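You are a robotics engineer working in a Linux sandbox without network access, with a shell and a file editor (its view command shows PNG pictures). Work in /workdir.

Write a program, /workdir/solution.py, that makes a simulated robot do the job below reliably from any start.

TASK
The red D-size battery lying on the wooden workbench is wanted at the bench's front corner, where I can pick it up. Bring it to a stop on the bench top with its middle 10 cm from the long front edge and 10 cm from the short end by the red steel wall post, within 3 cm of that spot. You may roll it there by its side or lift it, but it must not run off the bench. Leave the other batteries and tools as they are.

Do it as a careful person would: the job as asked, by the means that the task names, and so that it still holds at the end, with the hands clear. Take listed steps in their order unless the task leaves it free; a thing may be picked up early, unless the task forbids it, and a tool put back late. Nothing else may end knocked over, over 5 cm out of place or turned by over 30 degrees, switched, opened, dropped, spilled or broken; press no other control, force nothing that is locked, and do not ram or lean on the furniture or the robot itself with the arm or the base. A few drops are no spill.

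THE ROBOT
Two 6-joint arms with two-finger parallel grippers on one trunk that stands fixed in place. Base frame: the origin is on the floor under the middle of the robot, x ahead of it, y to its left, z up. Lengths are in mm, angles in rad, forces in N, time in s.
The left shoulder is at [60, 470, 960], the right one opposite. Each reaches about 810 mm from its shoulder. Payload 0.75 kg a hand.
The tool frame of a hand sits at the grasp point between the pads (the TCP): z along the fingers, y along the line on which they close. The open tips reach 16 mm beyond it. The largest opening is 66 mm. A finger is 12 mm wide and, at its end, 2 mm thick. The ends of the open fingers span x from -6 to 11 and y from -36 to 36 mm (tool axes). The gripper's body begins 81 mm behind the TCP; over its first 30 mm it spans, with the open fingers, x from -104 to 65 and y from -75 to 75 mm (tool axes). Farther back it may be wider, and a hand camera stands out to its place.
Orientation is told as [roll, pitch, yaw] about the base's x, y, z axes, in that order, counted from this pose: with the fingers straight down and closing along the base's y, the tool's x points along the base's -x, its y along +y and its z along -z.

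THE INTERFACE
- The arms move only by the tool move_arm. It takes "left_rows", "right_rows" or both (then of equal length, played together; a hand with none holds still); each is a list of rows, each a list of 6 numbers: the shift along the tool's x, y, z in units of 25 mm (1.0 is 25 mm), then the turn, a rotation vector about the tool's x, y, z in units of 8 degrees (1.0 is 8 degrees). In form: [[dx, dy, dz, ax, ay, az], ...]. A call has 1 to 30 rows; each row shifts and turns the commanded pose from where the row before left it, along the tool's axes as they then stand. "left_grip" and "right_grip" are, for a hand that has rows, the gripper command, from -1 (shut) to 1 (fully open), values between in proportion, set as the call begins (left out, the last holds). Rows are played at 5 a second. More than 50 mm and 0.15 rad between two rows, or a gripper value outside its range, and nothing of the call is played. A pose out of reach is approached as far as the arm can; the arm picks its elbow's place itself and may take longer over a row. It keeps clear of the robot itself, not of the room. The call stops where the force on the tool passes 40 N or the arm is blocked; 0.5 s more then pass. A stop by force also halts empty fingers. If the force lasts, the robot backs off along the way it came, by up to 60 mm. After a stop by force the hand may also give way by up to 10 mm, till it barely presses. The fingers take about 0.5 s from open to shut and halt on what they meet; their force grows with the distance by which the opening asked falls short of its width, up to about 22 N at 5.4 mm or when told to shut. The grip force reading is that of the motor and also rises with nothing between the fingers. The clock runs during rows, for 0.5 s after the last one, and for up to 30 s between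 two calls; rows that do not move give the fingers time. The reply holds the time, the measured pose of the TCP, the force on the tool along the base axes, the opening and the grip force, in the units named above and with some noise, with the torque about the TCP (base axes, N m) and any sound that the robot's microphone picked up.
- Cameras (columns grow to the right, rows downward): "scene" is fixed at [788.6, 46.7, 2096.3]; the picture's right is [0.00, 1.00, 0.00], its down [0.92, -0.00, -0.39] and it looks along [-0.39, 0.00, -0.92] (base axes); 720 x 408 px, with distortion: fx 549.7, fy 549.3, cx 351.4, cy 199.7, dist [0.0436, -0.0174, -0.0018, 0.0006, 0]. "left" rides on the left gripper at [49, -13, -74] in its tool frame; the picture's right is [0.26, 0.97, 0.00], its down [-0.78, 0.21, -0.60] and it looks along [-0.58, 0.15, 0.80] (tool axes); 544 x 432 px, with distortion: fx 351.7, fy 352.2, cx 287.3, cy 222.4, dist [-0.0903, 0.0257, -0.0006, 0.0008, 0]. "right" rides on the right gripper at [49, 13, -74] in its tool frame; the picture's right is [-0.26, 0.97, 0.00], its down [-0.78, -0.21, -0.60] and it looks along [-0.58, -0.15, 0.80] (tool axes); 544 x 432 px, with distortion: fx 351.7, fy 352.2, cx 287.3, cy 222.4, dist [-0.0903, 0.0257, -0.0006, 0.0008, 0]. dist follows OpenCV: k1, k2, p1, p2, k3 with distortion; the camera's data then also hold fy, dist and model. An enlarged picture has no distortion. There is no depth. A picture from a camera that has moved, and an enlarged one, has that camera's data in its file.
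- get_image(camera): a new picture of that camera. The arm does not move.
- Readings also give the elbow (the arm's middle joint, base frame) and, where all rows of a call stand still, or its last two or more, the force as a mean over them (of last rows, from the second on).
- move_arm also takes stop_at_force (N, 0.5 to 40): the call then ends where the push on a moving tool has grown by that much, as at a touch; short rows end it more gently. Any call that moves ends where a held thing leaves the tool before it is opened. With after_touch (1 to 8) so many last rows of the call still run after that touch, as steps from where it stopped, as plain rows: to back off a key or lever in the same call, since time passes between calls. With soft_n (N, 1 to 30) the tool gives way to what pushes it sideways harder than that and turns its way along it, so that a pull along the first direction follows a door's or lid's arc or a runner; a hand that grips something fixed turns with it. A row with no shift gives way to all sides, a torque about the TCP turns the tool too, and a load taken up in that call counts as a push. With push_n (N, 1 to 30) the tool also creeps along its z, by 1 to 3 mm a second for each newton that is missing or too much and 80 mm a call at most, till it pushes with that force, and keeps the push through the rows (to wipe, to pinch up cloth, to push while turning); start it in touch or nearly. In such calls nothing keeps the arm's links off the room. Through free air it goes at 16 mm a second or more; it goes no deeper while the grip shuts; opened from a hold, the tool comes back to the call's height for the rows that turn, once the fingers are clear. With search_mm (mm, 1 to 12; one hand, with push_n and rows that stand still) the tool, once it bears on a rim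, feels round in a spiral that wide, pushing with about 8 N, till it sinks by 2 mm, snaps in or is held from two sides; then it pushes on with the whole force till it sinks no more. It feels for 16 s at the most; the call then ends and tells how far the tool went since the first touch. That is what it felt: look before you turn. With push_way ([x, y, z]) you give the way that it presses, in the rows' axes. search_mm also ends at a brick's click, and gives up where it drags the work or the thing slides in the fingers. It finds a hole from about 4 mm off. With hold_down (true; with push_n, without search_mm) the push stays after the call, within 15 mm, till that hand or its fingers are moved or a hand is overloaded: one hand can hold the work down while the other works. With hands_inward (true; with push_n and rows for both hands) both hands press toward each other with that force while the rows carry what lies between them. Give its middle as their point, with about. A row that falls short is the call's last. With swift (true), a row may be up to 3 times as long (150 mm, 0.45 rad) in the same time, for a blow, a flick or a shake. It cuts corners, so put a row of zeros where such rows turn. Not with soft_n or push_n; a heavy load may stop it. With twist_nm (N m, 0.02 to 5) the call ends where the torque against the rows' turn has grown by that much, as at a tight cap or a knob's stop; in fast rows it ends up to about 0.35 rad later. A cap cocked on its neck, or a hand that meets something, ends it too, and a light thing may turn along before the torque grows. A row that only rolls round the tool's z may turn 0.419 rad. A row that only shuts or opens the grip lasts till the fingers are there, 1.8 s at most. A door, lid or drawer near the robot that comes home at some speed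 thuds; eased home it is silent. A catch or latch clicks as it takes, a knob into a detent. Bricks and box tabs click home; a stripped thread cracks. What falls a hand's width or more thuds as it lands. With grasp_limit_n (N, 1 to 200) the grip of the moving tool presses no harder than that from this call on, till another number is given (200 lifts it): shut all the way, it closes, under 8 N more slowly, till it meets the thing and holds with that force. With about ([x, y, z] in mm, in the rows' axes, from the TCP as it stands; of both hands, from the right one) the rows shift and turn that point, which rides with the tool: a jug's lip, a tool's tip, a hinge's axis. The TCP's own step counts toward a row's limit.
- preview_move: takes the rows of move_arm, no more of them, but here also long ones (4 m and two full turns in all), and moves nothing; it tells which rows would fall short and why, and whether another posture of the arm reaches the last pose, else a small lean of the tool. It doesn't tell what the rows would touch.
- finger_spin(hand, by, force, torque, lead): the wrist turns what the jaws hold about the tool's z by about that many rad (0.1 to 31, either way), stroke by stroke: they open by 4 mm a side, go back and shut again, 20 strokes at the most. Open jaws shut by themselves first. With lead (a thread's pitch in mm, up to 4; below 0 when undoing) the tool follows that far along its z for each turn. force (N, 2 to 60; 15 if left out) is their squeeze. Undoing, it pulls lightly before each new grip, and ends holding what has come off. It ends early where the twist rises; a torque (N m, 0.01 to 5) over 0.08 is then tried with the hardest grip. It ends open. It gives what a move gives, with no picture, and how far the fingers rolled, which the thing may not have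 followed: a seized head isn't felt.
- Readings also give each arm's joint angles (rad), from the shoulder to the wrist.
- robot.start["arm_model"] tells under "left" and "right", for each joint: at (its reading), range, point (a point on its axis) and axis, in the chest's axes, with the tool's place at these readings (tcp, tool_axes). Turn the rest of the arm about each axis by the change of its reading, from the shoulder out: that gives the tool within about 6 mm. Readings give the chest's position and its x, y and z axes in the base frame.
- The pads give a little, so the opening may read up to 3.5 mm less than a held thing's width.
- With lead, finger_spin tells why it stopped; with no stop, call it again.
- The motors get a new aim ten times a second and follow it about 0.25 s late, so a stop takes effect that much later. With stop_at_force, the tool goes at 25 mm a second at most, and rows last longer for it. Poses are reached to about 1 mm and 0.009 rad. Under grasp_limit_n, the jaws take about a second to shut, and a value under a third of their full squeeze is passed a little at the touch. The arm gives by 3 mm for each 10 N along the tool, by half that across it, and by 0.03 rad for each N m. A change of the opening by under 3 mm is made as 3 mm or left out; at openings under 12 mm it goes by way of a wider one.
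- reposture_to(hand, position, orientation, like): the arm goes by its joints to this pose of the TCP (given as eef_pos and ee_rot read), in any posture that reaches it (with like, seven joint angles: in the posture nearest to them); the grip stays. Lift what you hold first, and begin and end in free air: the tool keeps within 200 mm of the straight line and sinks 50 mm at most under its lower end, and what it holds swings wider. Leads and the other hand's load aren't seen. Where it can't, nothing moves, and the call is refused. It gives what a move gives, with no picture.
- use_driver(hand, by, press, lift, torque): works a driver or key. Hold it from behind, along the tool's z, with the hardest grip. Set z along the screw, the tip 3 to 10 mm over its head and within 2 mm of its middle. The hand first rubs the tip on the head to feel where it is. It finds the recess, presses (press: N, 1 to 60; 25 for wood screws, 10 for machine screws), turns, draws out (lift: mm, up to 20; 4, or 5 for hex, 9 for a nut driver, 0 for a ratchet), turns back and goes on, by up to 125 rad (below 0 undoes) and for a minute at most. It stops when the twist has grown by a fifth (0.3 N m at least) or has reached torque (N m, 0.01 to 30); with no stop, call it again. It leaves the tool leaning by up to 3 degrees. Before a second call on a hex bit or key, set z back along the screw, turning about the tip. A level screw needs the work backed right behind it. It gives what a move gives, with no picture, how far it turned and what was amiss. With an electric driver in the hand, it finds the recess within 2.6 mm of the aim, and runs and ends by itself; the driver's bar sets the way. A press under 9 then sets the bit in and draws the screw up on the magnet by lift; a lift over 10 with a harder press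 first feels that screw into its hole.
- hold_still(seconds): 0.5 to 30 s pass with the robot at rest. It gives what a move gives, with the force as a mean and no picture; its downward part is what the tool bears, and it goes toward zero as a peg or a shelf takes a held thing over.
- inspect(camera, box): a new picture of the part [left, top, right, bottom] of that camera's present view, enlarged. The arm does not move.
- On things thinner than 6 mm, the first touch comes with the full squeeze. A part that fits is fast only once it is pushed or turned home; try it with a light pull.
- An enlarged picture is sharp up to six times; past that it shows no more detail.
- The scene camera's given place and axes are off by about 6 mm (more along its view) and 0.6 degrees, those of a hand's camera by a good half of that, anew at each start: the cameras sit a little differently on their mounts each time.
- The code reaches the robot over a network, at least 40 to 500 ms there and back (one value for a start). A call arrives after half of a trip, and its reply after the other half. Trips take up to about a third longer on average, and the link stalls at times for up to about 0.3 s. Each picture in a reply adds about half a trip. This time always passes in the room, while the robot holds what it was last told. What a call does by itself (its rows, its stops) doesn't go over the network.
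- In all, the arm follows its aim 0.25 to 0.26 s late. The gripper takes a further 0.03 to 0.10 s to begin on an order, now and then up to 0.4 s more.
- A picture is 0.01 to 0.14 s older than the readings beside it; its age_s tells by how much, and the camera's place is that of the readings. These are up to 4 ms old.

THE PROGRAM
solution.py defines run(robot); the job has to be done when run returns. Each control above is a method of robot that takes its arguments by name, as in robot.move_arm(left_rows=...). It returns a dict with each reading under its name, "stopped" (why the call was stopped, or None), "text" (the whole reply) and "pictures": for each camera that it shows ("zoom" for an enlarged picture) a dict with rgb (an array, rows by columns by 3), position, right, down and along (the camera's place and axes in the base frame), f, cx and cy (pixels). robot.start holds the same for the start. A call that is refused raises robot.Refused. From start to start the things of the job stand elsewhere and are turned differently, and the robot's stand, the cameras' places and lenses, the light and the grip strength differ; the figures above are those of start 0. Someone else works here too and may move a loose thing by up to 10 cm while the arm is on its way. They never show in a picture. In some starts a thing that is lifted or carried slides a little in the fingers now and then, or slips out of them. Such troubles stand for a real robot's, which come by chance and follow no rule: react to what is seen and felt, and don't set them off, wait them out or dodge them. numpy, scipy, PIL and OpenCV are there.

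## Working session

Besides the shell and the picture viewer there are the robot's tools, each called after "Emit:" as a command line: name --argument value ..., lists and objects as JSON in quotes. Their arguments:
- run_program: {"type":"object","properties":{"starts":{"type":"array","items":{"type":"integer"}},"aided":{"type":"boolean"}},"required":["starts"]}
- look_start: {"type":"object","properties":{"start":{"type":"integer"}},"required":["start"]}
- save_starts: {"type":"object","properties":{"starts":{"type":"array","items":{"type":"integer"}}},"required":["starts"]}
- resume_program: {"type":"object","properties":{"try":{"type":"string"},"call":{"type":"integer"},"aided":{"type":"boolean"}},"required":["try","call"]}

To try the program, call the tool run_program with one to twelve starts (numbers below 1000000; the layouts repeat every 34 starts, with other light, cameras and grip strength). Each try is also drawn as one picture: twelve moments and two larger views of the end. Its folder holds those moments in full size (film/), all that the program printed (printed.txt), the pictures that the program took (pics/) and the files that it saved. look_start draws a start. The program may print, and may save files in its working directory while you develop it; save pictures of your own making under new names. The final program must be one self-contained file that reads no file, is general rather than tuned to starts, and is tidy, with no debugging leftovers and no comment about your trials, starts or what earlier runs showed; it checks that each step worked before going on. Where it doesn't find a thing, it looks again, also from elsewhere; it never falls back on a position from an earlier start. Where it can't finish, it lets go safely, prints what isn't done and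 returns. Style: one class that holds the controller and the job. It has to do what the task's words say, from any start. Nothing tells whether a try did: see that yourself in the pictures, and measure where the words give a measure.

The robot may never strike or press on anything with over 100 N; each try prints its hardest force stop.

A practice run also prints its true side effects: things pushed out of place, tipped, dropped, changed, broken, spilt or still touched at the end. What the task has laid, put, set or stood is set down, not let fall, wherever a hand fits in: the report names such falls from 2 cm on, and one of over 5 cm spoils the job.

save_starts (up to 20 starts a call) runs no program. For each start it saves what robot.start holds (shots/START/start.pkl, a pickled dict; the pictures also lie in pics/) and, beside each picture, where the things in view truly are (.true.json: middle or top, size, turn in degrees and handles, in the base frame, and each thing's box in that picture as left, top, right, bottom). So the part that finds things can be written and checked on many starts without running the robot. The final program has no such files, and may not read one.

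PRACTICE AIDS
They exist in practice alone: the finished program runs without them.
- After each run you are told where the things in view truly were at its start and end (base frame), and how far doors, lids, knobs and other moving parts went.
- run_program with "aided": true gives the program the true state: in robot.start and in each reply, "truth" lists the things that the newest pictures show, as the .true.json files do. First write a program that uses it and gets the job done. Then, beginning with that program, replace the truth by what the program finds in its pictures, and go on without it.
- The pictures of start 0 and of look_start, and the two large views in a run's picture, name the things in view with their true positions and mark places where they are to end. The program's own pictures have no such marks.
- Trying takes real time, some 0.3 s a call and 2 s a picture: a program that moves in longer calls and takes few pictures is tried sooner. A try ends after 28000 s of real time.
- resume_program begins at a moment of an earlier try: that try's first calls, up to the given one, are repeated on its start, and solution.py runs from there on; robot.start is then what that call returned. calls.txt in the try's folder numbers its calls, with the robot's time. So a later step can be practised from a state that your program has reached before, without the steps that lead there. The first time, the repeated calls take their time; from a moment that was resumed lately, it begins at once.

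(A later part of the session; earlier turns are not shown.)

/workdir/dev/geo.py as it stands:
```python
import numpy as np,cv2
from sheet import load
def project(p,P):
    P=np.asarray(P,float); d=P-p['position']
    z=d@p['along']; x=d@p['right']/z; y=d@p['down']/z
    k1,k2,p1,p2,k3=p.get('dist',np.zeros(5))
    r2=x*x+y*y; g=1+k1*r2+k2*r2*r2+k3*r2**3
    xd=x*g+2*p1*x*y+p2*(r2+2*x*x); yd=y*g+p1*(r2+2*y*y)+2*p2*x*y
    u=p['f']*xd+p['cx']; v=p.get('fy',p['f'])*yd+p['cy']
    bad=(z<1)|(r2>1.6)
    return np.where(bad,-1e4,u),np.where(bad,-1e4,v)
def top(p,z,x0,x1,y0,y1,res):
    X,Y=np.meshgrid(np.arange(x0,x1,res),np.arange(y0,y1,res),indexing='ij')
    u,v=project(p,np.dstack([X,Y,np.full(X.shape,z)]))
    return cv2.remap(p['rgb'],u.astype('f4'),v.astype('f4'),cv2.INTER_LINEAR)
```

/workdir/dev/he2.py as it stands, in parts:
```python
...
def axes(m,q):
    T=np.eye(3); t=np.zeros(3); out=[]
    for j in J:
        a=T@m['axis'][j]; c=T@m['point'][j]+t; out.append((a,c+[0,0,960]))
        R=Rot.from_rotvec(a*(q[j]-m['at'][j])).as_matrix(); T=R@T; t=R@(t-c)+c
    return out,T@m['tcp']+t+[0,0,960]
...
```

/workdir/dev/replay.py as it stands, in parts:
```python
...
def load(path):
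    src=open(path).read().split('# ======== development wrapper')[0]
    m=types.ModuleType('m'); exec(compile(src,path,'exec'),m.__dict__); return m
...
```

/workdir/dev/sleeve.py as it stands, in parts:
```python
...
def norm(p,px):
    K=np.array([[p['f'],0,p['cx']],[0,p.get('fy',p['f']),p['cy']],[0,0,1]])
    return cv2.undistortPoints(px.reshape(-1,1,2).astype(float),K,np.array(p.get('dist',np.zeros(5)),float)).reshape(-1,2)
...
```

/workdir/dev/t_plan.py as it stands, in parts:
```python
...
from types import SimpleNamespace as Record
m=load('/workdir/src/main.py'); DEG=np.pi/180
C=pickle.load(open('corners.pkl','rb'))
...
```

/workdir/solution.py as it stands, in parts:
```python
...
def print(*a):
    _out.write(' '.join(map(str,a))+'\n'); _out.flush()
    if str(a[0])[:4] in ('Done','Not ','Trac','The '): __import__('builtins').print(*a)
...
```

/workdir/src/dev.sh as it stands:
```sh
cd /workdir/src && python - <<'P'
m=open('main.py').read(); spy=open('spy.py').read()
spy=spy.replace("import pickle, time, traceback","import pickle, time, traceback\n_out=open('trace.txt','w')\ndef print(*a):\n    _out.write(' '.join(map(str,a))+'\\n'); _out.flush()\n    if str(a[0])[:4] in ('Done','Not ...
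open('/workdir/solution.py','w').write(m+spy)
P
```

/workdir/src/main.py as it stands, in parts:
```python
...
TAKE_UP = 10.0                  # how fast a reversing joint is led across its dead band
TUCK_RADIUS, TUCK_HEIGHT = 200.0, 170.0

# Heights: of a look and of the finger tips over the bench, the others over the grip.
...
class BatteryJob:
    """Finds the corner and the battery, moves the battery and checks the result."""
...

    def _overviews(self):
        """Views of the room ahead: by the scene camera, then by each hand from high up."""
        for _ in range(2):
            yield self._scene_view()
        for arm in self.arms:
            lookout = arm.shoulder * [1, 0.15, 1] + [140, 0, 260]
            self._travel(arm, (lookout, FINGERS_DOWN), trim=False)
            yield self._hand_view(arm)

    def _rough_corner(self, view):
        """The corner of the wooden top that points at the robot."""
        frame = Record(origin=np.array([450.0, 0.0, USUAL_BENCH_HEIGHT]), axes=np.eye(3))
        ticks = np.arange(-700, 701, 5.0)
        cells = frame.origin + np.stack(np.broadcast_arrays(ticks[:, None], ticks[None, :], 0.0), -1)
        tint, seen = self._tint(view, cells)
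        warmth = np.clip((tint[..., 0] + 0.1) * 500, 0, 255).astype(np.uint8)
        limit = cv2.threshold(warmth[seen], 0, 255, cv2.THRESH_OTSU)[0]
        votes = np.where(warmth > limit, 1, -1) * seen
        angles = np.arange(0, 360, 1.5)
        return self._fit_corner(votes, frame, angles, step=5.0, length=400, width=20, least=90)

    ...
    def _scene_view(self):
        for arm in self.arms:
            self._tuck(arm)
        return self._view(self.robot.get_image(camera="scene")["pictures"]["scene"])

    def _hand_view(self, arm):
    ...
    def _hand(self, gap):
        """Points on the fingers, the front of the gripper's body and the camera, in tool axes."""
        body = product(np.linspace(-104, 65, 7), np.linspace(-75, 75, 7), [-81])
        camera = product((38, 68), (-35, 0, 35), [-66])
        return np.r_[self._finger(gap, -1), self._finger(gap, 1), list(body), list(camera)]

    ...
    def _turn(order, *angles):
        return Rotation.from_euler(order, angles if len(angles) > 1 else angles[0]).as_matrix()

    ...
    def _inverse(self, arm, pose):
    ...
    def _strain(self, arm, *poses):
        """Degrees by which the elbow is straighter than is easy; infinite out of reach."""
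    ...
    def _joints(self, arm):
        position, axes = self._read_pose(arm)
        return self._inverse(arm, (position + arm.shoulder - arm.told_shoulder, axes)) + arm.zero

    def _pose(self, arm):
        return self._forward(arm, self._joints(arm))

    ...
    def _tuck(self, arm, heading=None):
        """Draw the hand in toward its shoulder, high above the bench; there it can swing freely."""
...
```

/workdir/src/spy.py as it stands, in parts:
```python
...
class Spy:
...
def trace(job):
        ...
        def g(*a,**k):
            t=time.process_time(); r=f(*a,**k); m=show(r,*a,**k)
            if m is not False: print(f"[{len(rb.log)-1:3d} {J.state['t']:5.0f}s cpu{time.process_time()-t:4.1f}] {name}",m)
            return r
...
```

View /workdir/runs/022_start2/film/11_8s.png

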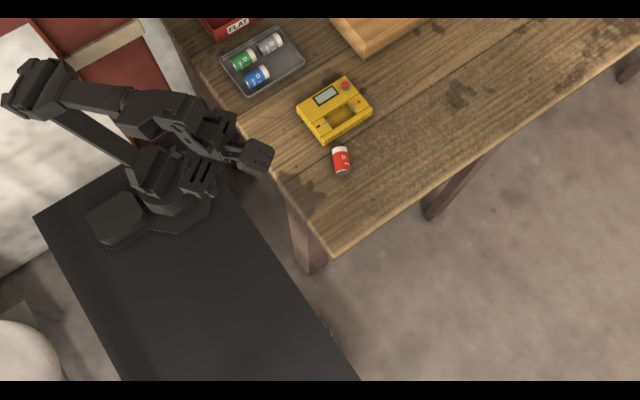

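```bash
cd /workdir; cat dev/post2.py | head -60; python - <<'P'
import pickle,numpy as np,glob,re,os
np.set_printoptions(suppress=True,precision=0,linewidth=200)
for d in sorted(glob.glob('runs/0[12]*')):
    if not os.path.exists(d+'/log.pkl') or not os.path.exists(d+'/trace.txt'): continue
    tr=open(d+'/trace.txt').read()
    m=re.search(r'_measure_corner \[([^\]]*)\] (\S+)',tr)
    if not m: continue
    o=np.array(m.group(1).split(),float); a=np.radians(float(m.group(2)))
    if abs(a)>0.3: continue
    R=np.array([[np.cos(a),-np.sin(a)],[np.sin(a),np.cos(a)]])
    L=pickle.load(open(d+'/log.pkl','rb'))
    E=np.array([r['left_elbow'] for n,k,r in L if 'left_elbow' in r]); Q=np.array([r['left_joint angles'] for n,k,r in L if 'left_elbow' in r])
    uv=(E[:,:2]-o[:2])@R
    i=uv[:,1].argmax()
    print(d,o,round(np.degrees(a),1),'max back',uv[i],i,len(E),E[i],np.round(Q[i,[0,1,3]]*100),'start',uv[0],'stops',tr.count('!!'))
P
```

```text
from geo import *
import pickle
from scipy.optimize import least_squares
# post base corners picked in the hand pictures are unreliable; use silhouettes: carve the floor plan with non-red rays
C=pickle.load(open('corners.pkl','rb'))
U,V=np.meshgrid(np.arange(-350,50,2.),np.arange(400,850,2.),indexing='ij')
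red=np.zeros(U.shape); seen=np.zeros(U.shape)
for i in range(34):
    p=load(i)['pictures']['scene']; c,a,b,_=C[i]
    u=np.array([np.cos(a),np.sin(a)]); v=np.array([-u[1],u[0]])
    f=cv2.GaussianBlur(p['rgb'].astype('f4'),(0,0),1)+4; L=np.log(f)
    r=(L[...,0]-L[...,1]>0.42).astype('f4'); dark=f.max(2)<75
    XY=c+U[...,None]*u+V[...,None]*v
    for z in (600,750,900,1150,1300):
        x,y=project(p,np.dstack([XY,np.full(U.shape,z)]))
        ok=(x>0)&(x<719)&(y>0)&(y<407)
        xi=np.clip(x,0,719).astype(int); yi=np.clip(y,0,407).astype(int)
        ok&=(~dark[yi,xi])|(r[yi,xi]>0)
        red+=ok*r[yi,xi]; seen+=ok
fr=red/np.maximum(seen,1)
for th in (0.6,0.7,0.8):
    m=(fr>th)&(seen>10); print(th,U[m].min(),U[m].max(),V[m].min(),V[m].max())
im=cv2.resize(cv2.applyColorMap((fr*255).astype('u1'),cv2.COLORMAP_JET),None,fx=3,fy=3)
for uu in range(-300,50,50): cv2.line(im,(0,int((uu+350)*1.5)),(675,int((uu+350)*1.5)),(0,0,0),1); cv2.putText(im,str(uu),(0,int((uu+350)*1.5)),0,.5,(255,255,255))
for vv in range(450,850,50): cv2.line(im,(int((vv-400)*1.5),0),(int((vv-400)*1.5),600),(0,0,0),1); cv2.putText(im,str(vv),(int((vv-400)*1.5),15),0,.5,(255,255,255))
cv2.imwrite('b.png',im)
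runs/010_start2 [270.  96. 931.] -0.8 max back [-283.  430.] 37 38 [  -8.  530. 1252.] [ 73. -50. 181.] start [-236.  376.] stops 1
runs/010_start23 [282. 109. 930.] 1.2 max back [-288.  429.] 38 39 [ -15.  532. 1250.] [ 69. -52. 181.] start [-190.  361.] stops 1
runs/014_start4 [314. 100. 930.] -0.5 max back [-329.  427.] 41 42 [ -12.  529. 1251.] [ 68. -51. 181.] start [-249.  366.] stops 0
runs/014_start9 [210.  94. 930.] -1.8 max back [-223.  439.] 3 43 [   1.  539. 1252.] [ 86. -50. 181.] start [-185.  388.] stops 0
runs/015_start12 [278. 107. 931.] 0.0 max back [-284.  423.] 3 39 [  -6.  530. 1252.] [ 74. -49. 181.] start [-242.  373.] stops 0
runs/017_start31 [279. 102. 929.] 0.5 max back [-280.  434.] 3 49 [  -4.  534. 1252.] [ 78. -50. 181.] start [-220.  372.] stops 1
runs/017_start32 [286. 107. 931.] 1.0 max back [-283.  432.] 3 45 [  -4.  534. 1252.] [ 78. -50. 180.] start [-261.  397.] stops 0
runs/018_start2 [270.  97. 931.] -1.2 max back [-287.  429.] 40 41 [  -8.  532. 1252.] [ 74. -50. 180.] start [-239.  373.] stops 0
runs/019_start9 [211.  93. 930.] -1.5 max back [-222.  439.] 3 43 [   1.  538. 1252.] [ 85. -50. 181.] start [-185.  389.] stops 0
runs/020_start31 [278. 103. 929.] 0.2 max back [-281.  432.] 3 44 [  -4.  534. 1252.] [ 79. -50. 181.] start [-221.  370.] stops 0
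runs/020_start32 [286. 109. 931.] 0.5 max back [-286.  428.] 3 41 [  -4.  534. 1252.] [ 78. -49. 181.] start [-263.  393.] stops 0
```

```bash
cd /workdir; ls shots | tr '\n' ' '; cat > dev/t_tuck.py <<'P'
import sys,pickle,numpy as np,glob
sys.path.insert(0,'/workdir/src'); import main as M
np.set_printoptions(suppress=True,precision=2,linewidth=200)
class R: pass
def job(i):
    r=R(); r.start=pickle.load(open(f'/workdir/shots/{i}/start.pkl','rb')); return M.BatteryJob(r)
J=job(2); arm=J.arms[0]; print(arm.links)
def elbow(arm,q): return arm.shoulder+arm.links[0]*J._turn("ZY",q[0],q[1])[:,2]
for rad,h in ((200,170),(210,220),(215,240),(220,240),(225,230),(225,250),(230,230),(240,200)):
    pose=(arm.shoulder+[rad,0,h],M.FINGERS_DOWN); q=J._inverse(arm,pose)
    print(rad,h,q,J._strain(arm,pose),elbow(arm,q)-arm.shoulder)
C=pickle.load(open('/workdir/dev/corners.pkl','rb'))
for i in sorted(int(p.split('/')[-1]) for p in glob.glob('/workdir/shots/*') if p.split('/')[-1].isdigit()):
    J=job(i); out=[]
    for arm in J.arms:
        p=J._pose(arm)[0]-arm.shoulder; q=J._joints(arm)
        out.append(f"{arm.name} r {np.hypot(*p[:2]):.0f} h {p[2]:.0f} head {q[0]:.2f} elbow {arm.links[0]*np.sin(q[1]):.0f}")
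    print(i,round(np.degrees(C[i%34][1])),C[i%34][0].round(),out)
P
python dev/t_tuck.py
```

```text
0 1 10 11 12 13 14 15 16 17 18 19 2 20 21 22 23 24 25 26 27 28 29 3 30 31 32 33 4 5 6 7 8 9 [305.88 300.01 199.71]
200 170 [ 0.   -0.3   1.61  0.    1.83  0.  ] 0.0 [-89.87   0.   292.38]
210 220 [ 0.   -0.21  1.37  0.    1.98  0.  ] 0.0 [-64.64   0.   298.97]
215 240 [ 0.   -0.17  1.26  0.    2.05  0.  ] 0.0 [-51.3    0.   301.54]
220 240 [ 0.   -0.15  1.25  0.    2.05  0.  ] 0.0 [-46.68   0.   302.29]
225 230 [ 0.   -0.15  1.29  0.    2.01  0.  ] 0.0 [-46.61   0.   302.3 ]
225 250 [ 0.   -0.12  1.18  0.    2.08  0.  ] 0.0 [-37.04   0.   303.63]
230 230 [ 0.   -0.14  1.27  0.    2.01  0.  ] 0.0 [-41.93   0.   302.99]
240 200 [ 0.   -0.14  1.39  0.    1.9   0.  ] 0.0 [-43.89   0.   302.71]
0 -45 [269. -51.] ['left r 396 h 155 head -0.88 elbow 106', 'right r 441 h 153 head 1.06 elbow 158']
1 -45 [207. -61.] ['left r 269 h 147 head 0.73 elbow -23', 'right r 405 h 153 head 1.04 elbow 116']
2 0 [271.  95.] ['left r 275 h 126 head -0.25 elbow -22', 'right r 240 h 197 head -0.00 elbow -43']
3 -45 [234. -83.] ['left r 264 h 153 head 0.77 elbow -31', 'right r 408 h 154 head 1.04 elbow 118']
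4 0 [320.  88.] ['left r 305 h 126 head -0.28 elbow 8', 'right r 240 h 198 head 0.00 elbow -43']
5 -45 [ 263. -119.] ['left r 447 h 153 head -1.06 elbow 165', 'right r 375 h 154 head 0.87 elbow 83']
6 -45 [228. -97.] ['left r 418 h 153 head -1.05 elbow 131', 'right r 402 h 186 head 1.04 elbow 124']
7 -45 [263. -48.] ['left r 432 h 124 head -1.05 elbow 140', 'right r 393 h 155 head 1.04 elbow 103']
8 -45 [ 269. -127.] ['left r 456 h 154 head -1.06 elbow 177', 'right r 354 h 154 head 0.86 elbow 61']
9 0 [218.  75.] ['left r 240 h 235 head -0.62 elbow -29', 'right r 240 h 198 head -0.00 elbow -43']
10 -45 [227. -86.] ['left r 269 h 144 head 0.68 elbow -24', 'right r 415 h 153 head 1.05 elbow 127']
11 -45 [297. -92.] ['left r 422 h 153 head -1.05 elbow 135', 'right r 403 h 179 head 1.04 elbow 122']
12 0 [259. 102.] ['left r 242 h 236 head -0.41 elbow -27', 'right r 240 h 198 head 0.00 elbow -43']
13 -45 [ 256. -126.] ['left r 465 h 154 head -1.07 elbow 190', 'right r 346 h 155 head 0.67 elbow 53']
14 -45 [ 269. -123.] ['left r 472 h 152 head -1.07 elbow 201', 'right r 385 h 179 head 0.87 elbow 102']
15 -45 [ 290. -158.] ['left r 337 h 173 head -0.00 elbow 48', 'right r 337 h 177 head 0.85 elbow 49']
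16 -45 [ 275. -128.] ['left r 481 h 152 head -1.08 elbow 218', 'right r 375 h 154 head 0.87 elbow 84']
17 -45 [ 337. -134.] ['left r 446 h 153 head -1.06 elbow 163', 'right r 364 h 197 head 0.86 elbow 84']
18 -45 [269. -54.] ['left r 445 h 154 head -1.06 elbow 163', 'right r 405 h 154 head 1.04 elbow 116']
19 -45 [ 273. -116.] ['left r 443 h 153 head -1.06 elbow 161', 'right r 349 h 154 head 0.86 elbow 57']
20 -45 [238. -78.] ['left r 422 h 154 head -1.05 elbow 136', 'right r 375 h 154 head 0.87 elbow 83']
21 -45 [ 256. -128.] ['left r 269 h 147 head 0.68 elbow -22', 'right r 408 h 154 head 1.04 elbow 119']
22 -45 [ 272. -126.] ['left r 456 h 153 head -1.06 elbow 177', 'right r 398 h 154 head 1.04 elbow 108']
23 0 [275.  90.] ['left r 318 h 154 head -0.19 elbow 24', 'right r 240 h 198 head -0.00 elbow -43']
24 -45 [212. -82.] ['left r 409 h 154 head -1.04 elbow 120', 'right r 408 h 153 head 1.04 elbow 119']
25 -45 [250. -57.] ['left r 424 h 175 head -1.05 elbow 146', 'right r 384 h 154 head 0.87 elbow 94']
26 -45 [ 248. -124.] ['left r 270 h 146 head 0.71 elbow -24', 'right r 391 h 154 head 1.04 elbow 100']
27 -45 [270. -63.] ['left r 447 h 124 head -1.06 elbow 156', 'right r 378 h 163 head 0.87 elbow 89']
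28 -45 [ 263. -128.] ['left r 363 h 153 head 0.60 elbow 67', 'right r 352 h 154 head 0.86 elbow 59']
29 -45 [ 307. -158.] ['left r 431 h 154 head -1.05 elbow 146', 'right r 390 h 154 head 0.87 elbow 100']
30 -45 [228. -77.] ['left r 468 h 153 head -1.07 elbow 195', 'right r 359 h 155 head 0.86 elbow 66']
31 0 [279.  53.] ['left r 267 h 229 head -0.62 elbow -5', 'right r 240 h 197 head -0.00 elbow -43']
32 0 [265.  63.] ['left r 211 h 248 head -0.62 elbow -50', 'right r 241 h 198 head -0.00 elbow -42']
33 -45 [238. -73.] ['left r 265 h 151 head 0.76 elbow -31', 'right r 411 h 154 head 1.04 elbow 122']
```

```bash
cd /workdir/dev; python post2.py; cat post.py | head -40; cat ../shots/1/*.true.json 2>/dev/null | head -5; ls ../shots/1 ../shots/1/pics
```

```text
0.6 -350.0 -70.0 484.0 746.0
0.7 -232.0 -74.0 502.0 722.0
0.8 -198.0 -88.0 566.0 712.0
from geo import *
import pickle
C=pickle.load(open('corners.pkl','rb'))
ims=[]
for i,cam in ((1,'scene'),(15,'scene'),(21,'scene'),(26,'scene'),(26,'right'),(0,'left')):
    p=load(i)['pictures'][cam]; c,a,_,_=C[i]
    if i==1: c=np.array([368-141.4,-85])
    if i==0: c=np.array([403-141.4,-49])
    u=np.array([np.cos(a),np.sin(a)]); v=np.array([-u[1],u[0]])
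    im=p['rgb'][:,:,::-1].copy()
    U=(-180,-40);V=(520,660)
    def W(uu,vv,z): return np.r_[c+uu*u+vv*v,z]
    def line(A,B,col):
        t=np.linspace(0,1,30)[:,None]; x,y=project(p,A*(1-t)+B*t)
        ok=x>-5000
        cv2.polylines(im,[np.c_[x,y][ok].astype('i4')],False,col,1)
    for uu in U:
        for vv in V: line(W(uu,vv,0),W(uu,vv,1500),(0,255,0))
    for z in (0,930):
        q=[W(U[0],V[0],z),W(U[1],V[0],z),W(U[1],V[1],z),W(U[0],V[1],z)]
        for k in range(4): line(q[k],q[(k+1)%4],(255,255,0))
    line(W(0,0,930),W(0,700,930),(0,0,255));line(W(0,0,930),W(900,0,930),(0,0,255))
    o=np.zeros((432,720,3),'u1'); o[:im.shape[0],:im.shape[1]]=im; ims.append(o)
cv2.imwrite('post.png',np.vstack([np.hstack(ims[j:j+2]) for j in (0,2,4)]))
../shots/1:
pics
start.pkl

../shots/1/pics:
000_left.json
000_left.png
000_left.true.json
000_right.json
000_right.png
000_right.true.json
000_scene.json
000_scene.png
000_scene.true.json
```

View /workdir/dev/b.png

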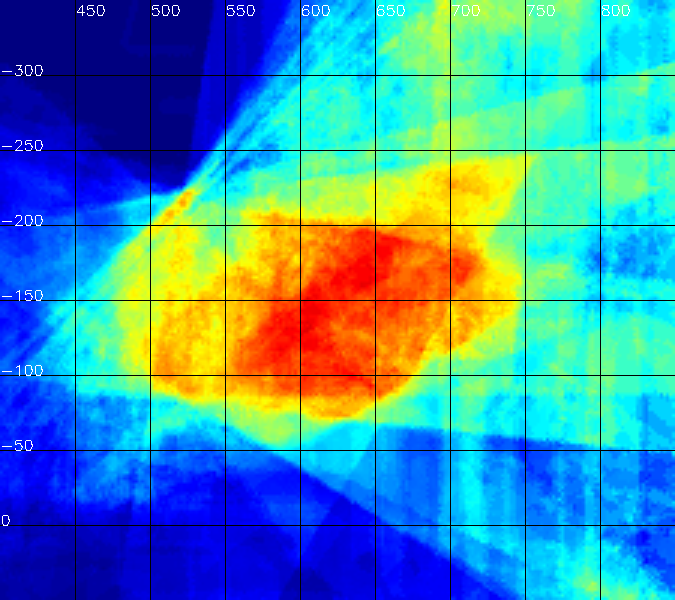

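View /workdir/dev/post.png

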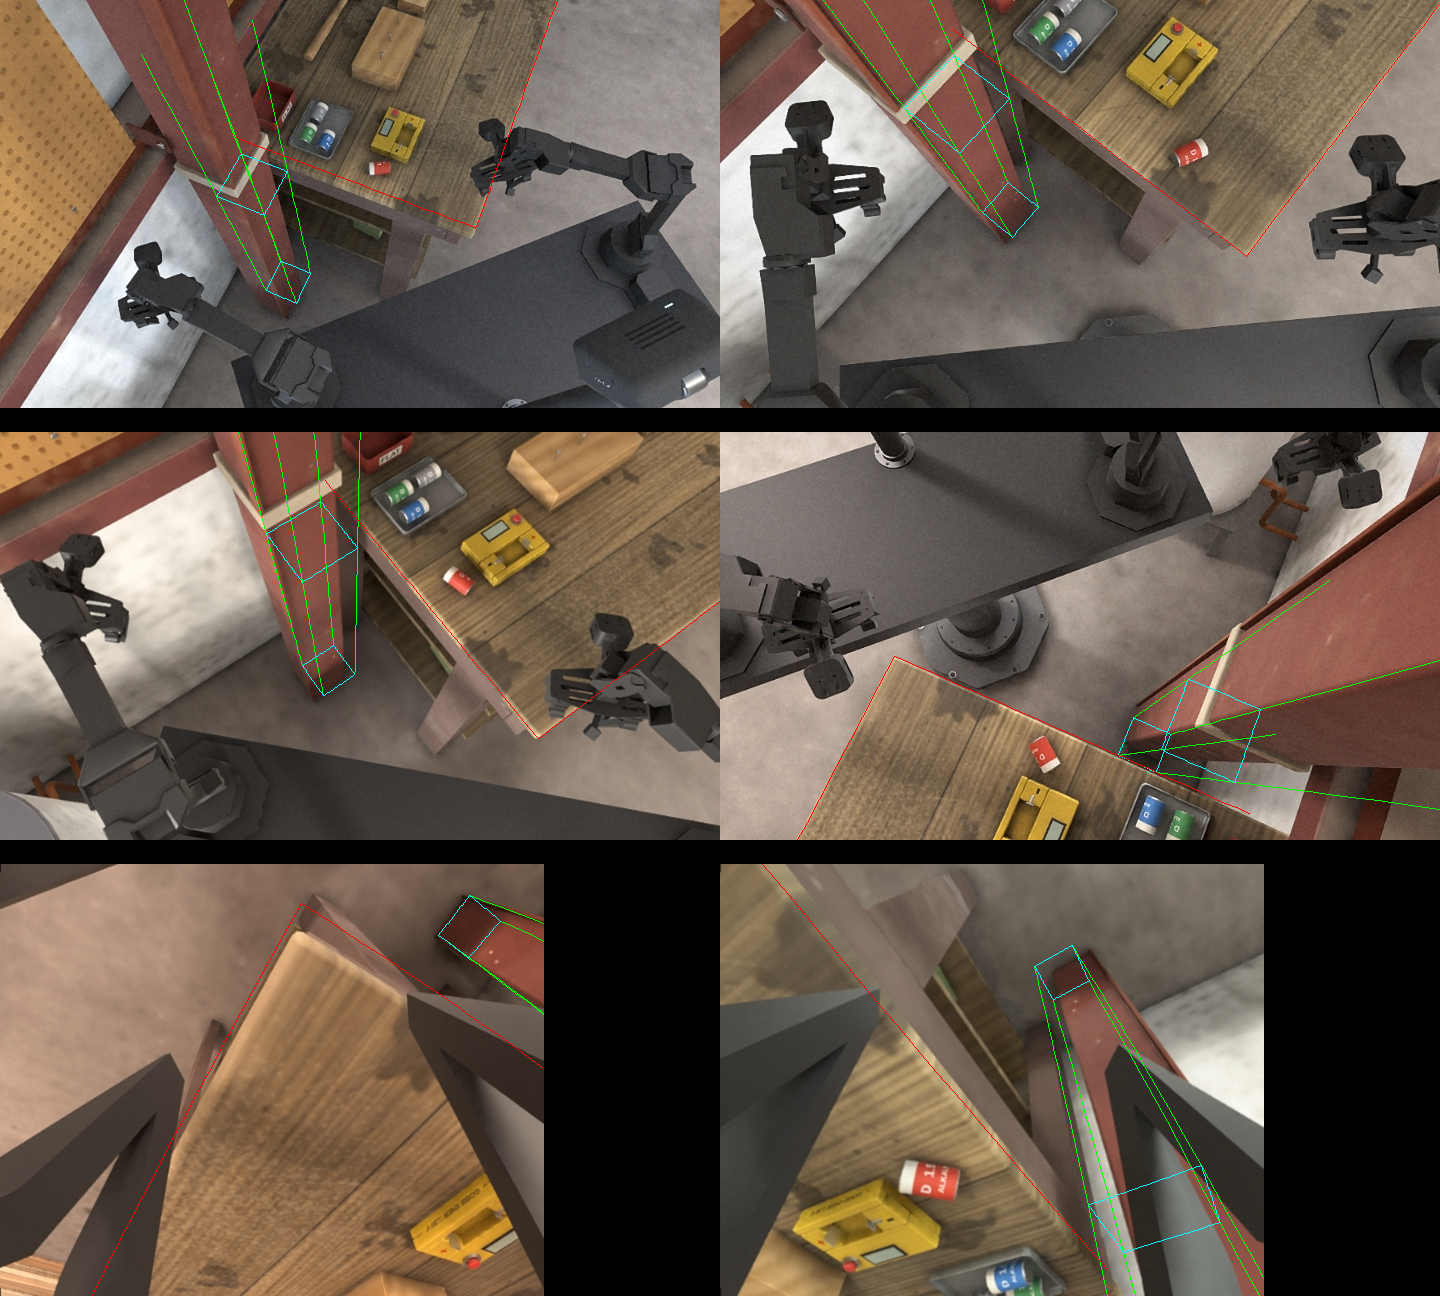

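```bash
cd /workdir; cat > dev/t_tuck2.py <<'P'
import sys,pickle,numpy as np,glob
sys.path.insert(0,'/workdir/src'); import main as M
np.set_printoptions(suppress=True,precision=0,linewidth=200)
class R: pass
def job(i):
    r=R(); r.start=pickle.load(open(f'/workdir/shots/{i}/start.pkl','rb')); return M.BatteryJob(r)
C=pickle.load(open('/workdir/dev/corners.pkl','rb'))
GO=np.array([(403,-49),(368,-85),(403,-120),(438,-155),(438,-85),(474,-120),(370,200),(420,200),(320,200)],float)
def post(P,c,Rm):
    l=(P[...,:2]-c)@Rm
    dx=np.maximum(np.maximum(-235-l[...,0],l[...,0]+65),0); dy=np.maximum(np.maximum(505-l[...,1],l[...,1]-730),0)
    return np.hypot(dx,dy)
cams=[job(i).state['pictures']['scene']['position'] for i in range(34)]
for rad,h in ((200,170),(210,230),(215,240),(220,240),(225,250)):
    E=[];H=[];O=[]
    for i in range(34):
        J=job(i); c,a,b,_=C[i]; Rm=J._turn('Z',a)[:2,:2]; g=GO[np.argmin(np.linalg.norm(GO-(c+Rm@[100,100]),axis=1)+1000*((GO[:,1]>150)!=(a==0)))]; c=g-Rm@[100,100]
        arm=J.arms[0]; h0=J._joints(arm)[0]; h1=np.arctan2(g[1]-470,g[0]-60)-0.12
        e=[];hh=[]
        for hd in np.linspace(h0,h1,30):
            t=J._turn('Z',hd); pose=(arm.shoulder+t@[rad,0,h],t@M.FINGERS_DOWN); q=J._inverse(arm,pose)
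            e.append(post(arm.shoulder+arm.links[0]*J._turn("ZY",q[0],q[1])[:,2],c,Rm))
            hh.append(post(pose[0]+J._hand(66)@pose[1].T,c,Rm).min())
        E.append(min(e));H.append(min(hh))
        occ=[]
        for arm in J.arms:
            t=J._turn('Z',J._joints(arm)[0]); p=arm.shoulder+t@[rad+15,0,h]
            for tgt in (np.r_[c,930],np.r_[g,946],b):
                z=p[2]+np.linspace(40,230,8); s=(z-tgt[2])/(cams[i][2]-tgt[2]); L=tgt+s[:,None]*(np.array(cams[i])-tgt)
                occ.append(np.linalg.norm(L[:,:2]-p[:2],axis=1).min())
        O.append(np.min(np.reshape(occ,(2,3)),0))
    O=np.array(O)
    print(rad,h,'elbow',np.sort(E)[:6],'hand',np.sort(H)[:6],'sight corner/goal/battery',[np.sort(O[:,k])[:4] for k in range(3)])
print(np.array(cams).min(0),np.array(cams).max(0))
P
python dev/t_tuck2.py
```

```text
200 170 elbow [63. 77. 77. 77. 77. 77.] hand [46. 46. 46. 46. 85. 85.] sight corner/goal/battery [array([198., 215., 216., 228.]), array([208., 223., 229., 232.]), array([125., 130., 159., 181.])]
210 230 elbow [87. 91. 91. 91. 91. 92.] hand [36. 36. 36. 37. 75. 75.] sight corner/goal/battery [array([193., 206., 211., 230.]), array([217., 231., 233., 233.]), array([134., 141., 180., 191.])]
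215 240 elbow [94. 97. 97. 97. 97. 97.] hand [31. 31. 31. 33. 70. 71.] sight corner/goal/battery [array([189., 201., 207., 227.]), array([217., 229., 230., 231.]), array([135., 141., 183., 191.])]
220 240 elbow [ 98. 100. 100. 100. 101. 101.] hand [26. 26. 26. 28. 66. 66.] sight corner/goal/battery [array([184., 196., 202., 222.]), array([215., 225., 226., 228.]), array([132., 138., 181., 187.])]
225 250 elbow [105. 107. 107. 107. 107. 108.] hand [21. 21. 22. 24. 61. 61.] sight corner/goal/battery [array([180., 192., 198., 219.]), array([215., 220., 220., 227.]), array([134., 139., 184., 187.])]
[-141. -218. 1702.] [ 789.  412. 2262.]
```

```bash
cd /workdir; cp src/main.py src/main_v3.py; python - <<'P'
p='src/main.py'; s=open(p).read()
old=s[s.index('    def _overviews(self):'):s.index('    def _rough_corner(self, view):')]
new='''    def _overviews(self):
        """Views of the room ahead: by the scene camera, then by each hand, drawn back and turned in."""
        for _ in range(2):
            yield self._scene_view()
        for heading, arm in product((1.1, 0.8), self.arms):
            self._tuck(arm, -np.sign(arm.shoulder[1]) * heading)
            yield self._hand_view(arm)

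'''
s=s.replace(old,new)
s=s.replace("TUCK_RADIUS, TUCK_HEIGHT = 200.0, 170.0\n","TUCK_RADIUS, TUCK_HEIGHT = 210.0, 230.0         # neither hand nor elbow stands far out from there\n")
open(p,'w').write(s)
P
sh src/dev.sh; cat >> solution.py <<'P'

_orig=BatteryJob._rough_corner
def _rc(self,view):
    r=_orig(self,view)
    print('rough',view.arm and view.arm.name,None if r is None else (r.origin,np.degrees(np.arctan2(*r.axes[1::-1,0]))))
    return r if view.arm else None
BatteryJob._rough_corner=_rc
P
```

```text
(no output)
```

Emit:
run_program --starts '[2,9,1,15,27]' --aided true

```text
start 2: the program ran to its end; ended at 142 s after 73 calls; force stops 0; side effects: none; picture: runs/023_start2/film.png
truly, at the start (base frame, mm): d-size battery middle [409.0, 265.0, 946.0], turned 63.0 degrees; battery tester minus contact middle [431.0, 353.0, 957.0], slid to -0.0 (shut 0.0, open 8.0); battery tester middle [470.0, 375.0, 948.0], turned 0.0 degrees; d-size battery middle [370.0, 551.0, 950.0], turned 0.0 degrees; battery tester test button middle [522.0, 405.0, 967.0], slid to -0.0 (shut 0.0, open 4.0); d-size battery middle [370.0, 606.0, 950.0], turned 0.0 degrees; battery tray middle [408.0, 583.0, 937.0], turned -90.0 degrees; d-size battery middle [445.0, 606.0, 950.0], turned 0.0 degrees; left nail middle [660.0, 520.0, 1001.0], slid to 0.0 (shut 0.0, open 26.0); flat battery tub middle [410.0, 740.0, 955.0], turned -90.0 degrees; nailing block middle [730.0, 520.0, 962.0], turned 0.0 degrees
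truly, at the end (base frame, mm): d-size battery middle [373.0, 202.0, 946.0], turned 59.0 degrees; battery tester minus contact middle [431.0, 353.0, 957.0], slid to -0.0 (shut 0.0, open 8.0); battery tester middle [470.0, 375.0, 948.0], turned 0.0 degrees; d-size battery middle [370.0, 551.0, 950.0], turned 0.0 degrees; battery tester test button middle [522.0, 405.0, 967.0], slid to -0.0 (shut 0.0, open 4.0); d-size battery middle [370.0, 606.0, 950.0], turned 0.0 degrees; battery tray middle [408.0, 583.0, 937.0], turned -90.0 degrees; d-size battery middle [445.0, 606.0, 950.0], turned 0.0 degrees
truly, parts that move: battery tester minus contact slides from 0 (shut) to 8 (open) mm: -0 at the start, -0 to -0 on the way, -0 at the end; battery tester test button slides from 0 (shut) to 4 (open) mm: -0 at the start, -0 to -0 on the way, -0 at the end; left nail slides from 0 (shut) to 26 (open) mm: 0 at the start, 0 to 0 on the way, 0 at the end; middle nail slides from 0 (shut) to 26 (open) mm: 0 at the start, 0 to 0 on the way, 0 at the end
Done: the battery rests 3 mm from the spot; the hands are clear.

start 9: the program ran to its end; ended at 131 s after 64 calls; force stops 0; side effects: none; picture: runs/023_start9/film.png
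truly, at the start (base frame, mm): d-size battery middle [345.0, 308.0, 946.0], turned -144.0 degrees; battery tester minus contact middle [432.0, 448.0, 957.0], slid to -0.0 (shut 0.0, open 8.0); battery tester middle [471.0, 470.0, 948.0], turned 0.0 degrees; battery tester test button middle [523.0, 500.0, 967.0], slid to -0.0 (shut 0.0, open 4.0); d-size battery middle [371.0, 646.0, 950.0], turned 0.0 degrees
truly, at the end (base frame, mm): d-size battery middle [326.0, 199.0, 946.0], turned -144.0 degrees; battery tester minus contact middle [432.0, 448.0, 957.0], slid to -0.0 (shut 0.0, open 8.0); battery tester middle [471.0, 470.0, 948.0], turned 0.0 degrees; battery tester test button middle [523.0, 500.0, 967.0], slid to -0.0 (shut 0.0, open 4.0); d-size battery middle [371.0, 646.0, 950.0], turned 0.0 degrees
truly, parts that move: battery tester minus contact slides from 0 (shut) to 8 (open) mm: -0 at the start, -0 to -0 on the way, -0 at the end; battery tester test button slides from 0 (shut) to 4 (open) mm: -0 at the start, -0 to -0 on the way, -0 at the end; left nail slides from 0 (shut) to 26 (open) mm: 0 at the start, 0 to 0 on the way, 0 at the end; middle nail slides from 0 (shut) to 26 (open) mm: 0 at the start, 0 to 0 on the way, 0 at the end
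Done: the battery rests 5 mm from the spot; the hands are clear.

start 1: the program ran to its end; ended at 255 s after 95 calls; force stops 0; side effects: none; picture: runs/023_start1/film.png
truly, at the start (base frame, mm): d-size battery middle [493.0, 69.0, 946.0], turned 73.0 degrees; battery tester minus contact middle [529.0, -10.0, 957.0], slid to -0.0 (shut 0.0, open 8.0); battery tester middle [572.0, -22.0, 948.0], turned -45.0 degrees; battery tester test button middle [630.0, -37.0, 967.0], slid to -0.0 (shut 0.0, open 4.0)
truly, at the end (base frame, mm): d-size battery middle [369.0, -84.0, 946.0], turned -18.0 degrees
truly, parts that move: battery tester minus contact slides from 0 (shut) to 8 (open) mm: -0 at the start, -0 to -0 on the way, -0 at the end; battery tester test button slides from 0 (shut) to 4 (open) mm: -0 at the start, -0 to -0 on the way, -0 at the end; left nail slides from 0 (shut) to 26 (open) mm: 0 at the start, 0 to 0 on the way, 0 at the end; middle nail slides from 0 (shut) to 26 (open) mm: 0 at the start, 0 to 0 on the way, 0 at the end
Done: the battery rests 3 mm from the spot; the hands are clear.

start 15: the program ran to its end; ended at 163 s after 71 calls; force stops 0; side effects: none; picture: runs/023_start15/film.png
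truly, at the start (base frame, mm): d-size battery middle [489.0, -75.0, 946.0], turned -70.0 degrees; battery tester minus contact middle [627.0, -54.0, 957.0], slid to -0.0 (shut 0.0, open 8.0)
truly, at the end (base frame, mm): d-size battery middle [437.0, -154.0, 946.0], turned -70.0 degrees; main bench top top [1202.0, -495.0, 930.0], turned -135.0 degrees
truly, parts that move: battery tester minus contact slides from 0 (shut) to 8 (open) mm: -0 at the start, -0 to -0 on the way, -0 at the end; battery tester test button slides from 0 (shut) to 4 (open) mm: -0 at the start, -0 to -0 on the way, -0 at the end; middle nail slides from 0 (shut) to 26 (open) mm: 0 at the start, 0 to 0 on the way, 0 at the end
Done: the battery rests 3 mm from the spot; the hands are clear.

start 27: the program ran to its end; ended at 130 s after 64 calls; force stops 0; side effects: none; picture: runs/023_start27/film.png
truly, at the start (base frame, mm): d-size battery middle [420.0, 23.0, 946.0], turned 75.0 degrees; battery tester minus contact middle [599.0, 60.0, 957.0], slid to -0.0 (shut 0.0, open 8.0); battery tester middle [642.0, 48.0, 948.0], turned -45.0 degrees; battery tester test button middle [700.0, 33.0, 967.0], slid to -0.0 (shut 0.0, open 4.0)
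truly, at the end (base frame, mm): d-size battery middle [404.0, -50.0, 946.0], turned 76.0 degrees
truly, parts that move: battery tester minus contact slides from 0 (shut) to 8 (open) mm: -0 at the start, -0 to -0 on the way, -0 at the end; battery tester test button slides from 0 (shut) to 4 (open) mm: -0 at the start, -0 to -0 on the way, -0 at the end; left nail slides from 0 (shut) to 26 (open) mm: 0 at the start, 0 to 0 on the way, 0 at the end
Done: the battery rests 3 mm from the spot; the hands are clear.
```

```bash
cd /workdir; python dev/score.py 023; for s in 2 9 1 15 27; do echo == $s; grep -E "rough|_find_bench|_measure_corner|!!" runs/023_start$s/trace.txt | cut -c1-200; done
```

```text
023_start1 yaw -45.0 from [ 80. 297.] 118 to  [100. 101.] MISS 1 grips 1 ['rT', 'lT'] calls 96 stops 0 | Done: the battery rests 3 mm from the spot; the hands are cl
023_start2 yaw 0.0 from [139. 165.] 63 to  [103. 102.] MISS 4 grips 1 ['lT'] calls 74 stops 0 | Done: the battery rests 3 mm from the spot; the hands are cl
023_start9 yaw 0.0 from [125. 208.] 216 to  [106.  99.] MISS 6 grips 1 ['lT'] calls 65 stops 0 | Done: the battery rests 5 mm from the spot; the hands are cl
023_start15 yaw -45.0 from [ 79. 193.] 335 to  [ 98. 100.] MISS 2 grips 1 ['rT'] calls 72 stops 0 | Done: the battery rests 3 mm from the spot; the hands are cl
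023_start27 yaw -45.0 from [ 61. 163.] 120 to  [102. 100.] MISS 2 grips 1 ['rT'] calls 65 stops 0 | Done: the battery rests 3 mm from the spot; the hands are cl
== 2
rough None (array([265.1, 102.4, 920. ]), np.float64(-1.5000000000000224))
rough None (array([267.5,  97.5, 920. ]), np.float64(0.0))
rough left (array([270.5, 117.2, 920. ]), np.float64(-1.5000000000000224))
[  8     9s cpu 1.0] _find_bench [261.  129.9 941.4] -1.5 {'scene': array([0.2, 0.2], dtype=float32)}
[ 29    65s cpu 2.7] _measure_corner [269.1  96.3 930.5] -0.75 goal [370.4 195.  930.5]
== 9
rough None (array([217.5,  77.5, 920. ]), np.float64(0.0))
rough None (array([220.5,  71.5, 920. ]), np.float64(1.5000000000000002))
rough left (array([242.5, 107.5, 920. ]), np.float64(0.0))
[  8     9s cpu 1.0] _find_bench [235.6 119.6 939.4] 0.0 {'scene': array([0.2, 0.2], dtype=float32)}
[ 29    68s cpu 3.0] _measure_corner [211.5  92.6 930.1] -1.25 goal [313.7 190.4 930.1]
== 1
rough None (array([209.6, -67.2, 920. ]), np.float64(-45.000000000000014))
rough None (array([209.6, -67.2, 920. ]), np.float64(-45.000000000000014))
rough left (array([219.8, -65.2, 920. ]), np.float64(-41.99999999999999))
[  8    18s cpu 1.0] _find_bench [217.3 -55.8 928.3] -42.0 {'scene': array([0.2, 0.1], dtype=float32)}
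[ 29    80s cpu 3.1] _measure_corner [228.1 -82.6 928.7] -44.75 goal [369.5 -82.  928.7]
== 15
rough None (array([ 290.9, -162.6,  920. ]), np.float64(-45.000000000000014))
rough None (array([ 290.9, -162.6,  920. ]), np.float64(-45.000000000000014))
rough left (array([ 241. , -146.6,  920. ]), np.float64(-46.50000000000002))
[  8    14s cpu 1.1] _find_bench [ 233.5 -118.1  940.8] -46.5 {'scene': array([0.2, 0.1], dtype=float32)}
[ 32    80s cpu 3.0] _measure_corner [ 294.5 -151.1  930.7] -44.75 goal [ 435.9 -150.5  930.7]
== 27
rough None (array([264.3, -68.5, 920. ]), np.float64(-43.50000000000001))
rough None (array([264.3, -68.5, 920. ]), np.float64(-43.50000000000001))
rough left (array([250.7, -47.8, 920. ]), np.float64(-46.50000000000002))
[  8    14s cpu 0.9] _find_bench [244.  -28.7 937.7] -46.5 {'scene': array([0.1, 0.1], dtype=float32)}
[ 28    64s cpu 2.9] _measure_corner [266.8 -49.  928.8] -44.5 goal [408.2 -47.8 928.8]
```

```bash
cd /workdir; cp src/main.py solution.py; python -m py_compile solution.py; awk 'length>110' solution.py | wc -l; grep -nE "truth|open\(|pickle|print\(" solution.py; md5sum solution.py
python - <<'P'
import pickle,numpy as np,json,glob
C=pickle.load(open('dev/corners.pkl','rb'))
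GO=np.array([(403,-49),(368,-85),(403,-120),(438,-155),(438,-85),(474,-120),(370,200),(420,200),(320,200)],float)
G={}
for i in range(34):
    T={}
    for f in glob.glob(f'shots/{i}/pics/*.true.json'):
        d=json.load(open(f)); d=d if isinstance(d,list) else d.get('things',d)
        for t in d: T.setdefault(t['name'],t)
    for f in glob.glob(f'runs/*_start{i}/log.pkl')+glob.glob(f'runs/*_start{i+34}/log.pkl'):
        for n,k,r in pickle.load(open(f,'rb')):
            for t in r.get('truth',[]): T.setdefault(t['name'],t)
    c,a,_,_=C[i]; R=np.array([[np.cos(a),-np.sin(a)],[np.sin(a),np.cos(a)]]); corner=None
    for k,uv in (('nailing block',(460,420)),('left nail',(390,420)),('main bench top',(880,400))):
        if k in T and corner is None: corner=np.array(T[k].get('centre',T[k].get('top')))[:2]-R@uv
    g=GO[np.argmin(np.linalg.norm(GO-(c+R@[100,100]),axis=1)+1000*((GO[:,1]>150)!=(a==0)))]
    G[i]=(g if corner is None else corner+R@[100,100])
    print(i,'guess',g,'from truth',None if corner is None else (corner+R@[100,100]).round())
pickle.dump(G,open('dev/goals.pkl','wb'))
P
```

```text
0
83:            print(f"Not done: the battery is not known to lie on the corner spot ({trouble}).")
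96:                print(f"Done: the battery rests {miss:.0f} mm from the spot; the hands are clear.")
176:            print(f"The arms could not be drawn back ({trouble}).")
9923c19e763c7b590ac625d5edd62c6f  solution.py
0 guess [403. -49.] from truth [403. -50.]
1 guess [368. -85.] from truth [368. -85.]Traceback (most recent call last):
  File "<stdin>", line 11, in <module>
ValueError: not enough values to unpack (expected 3, got 2)
```

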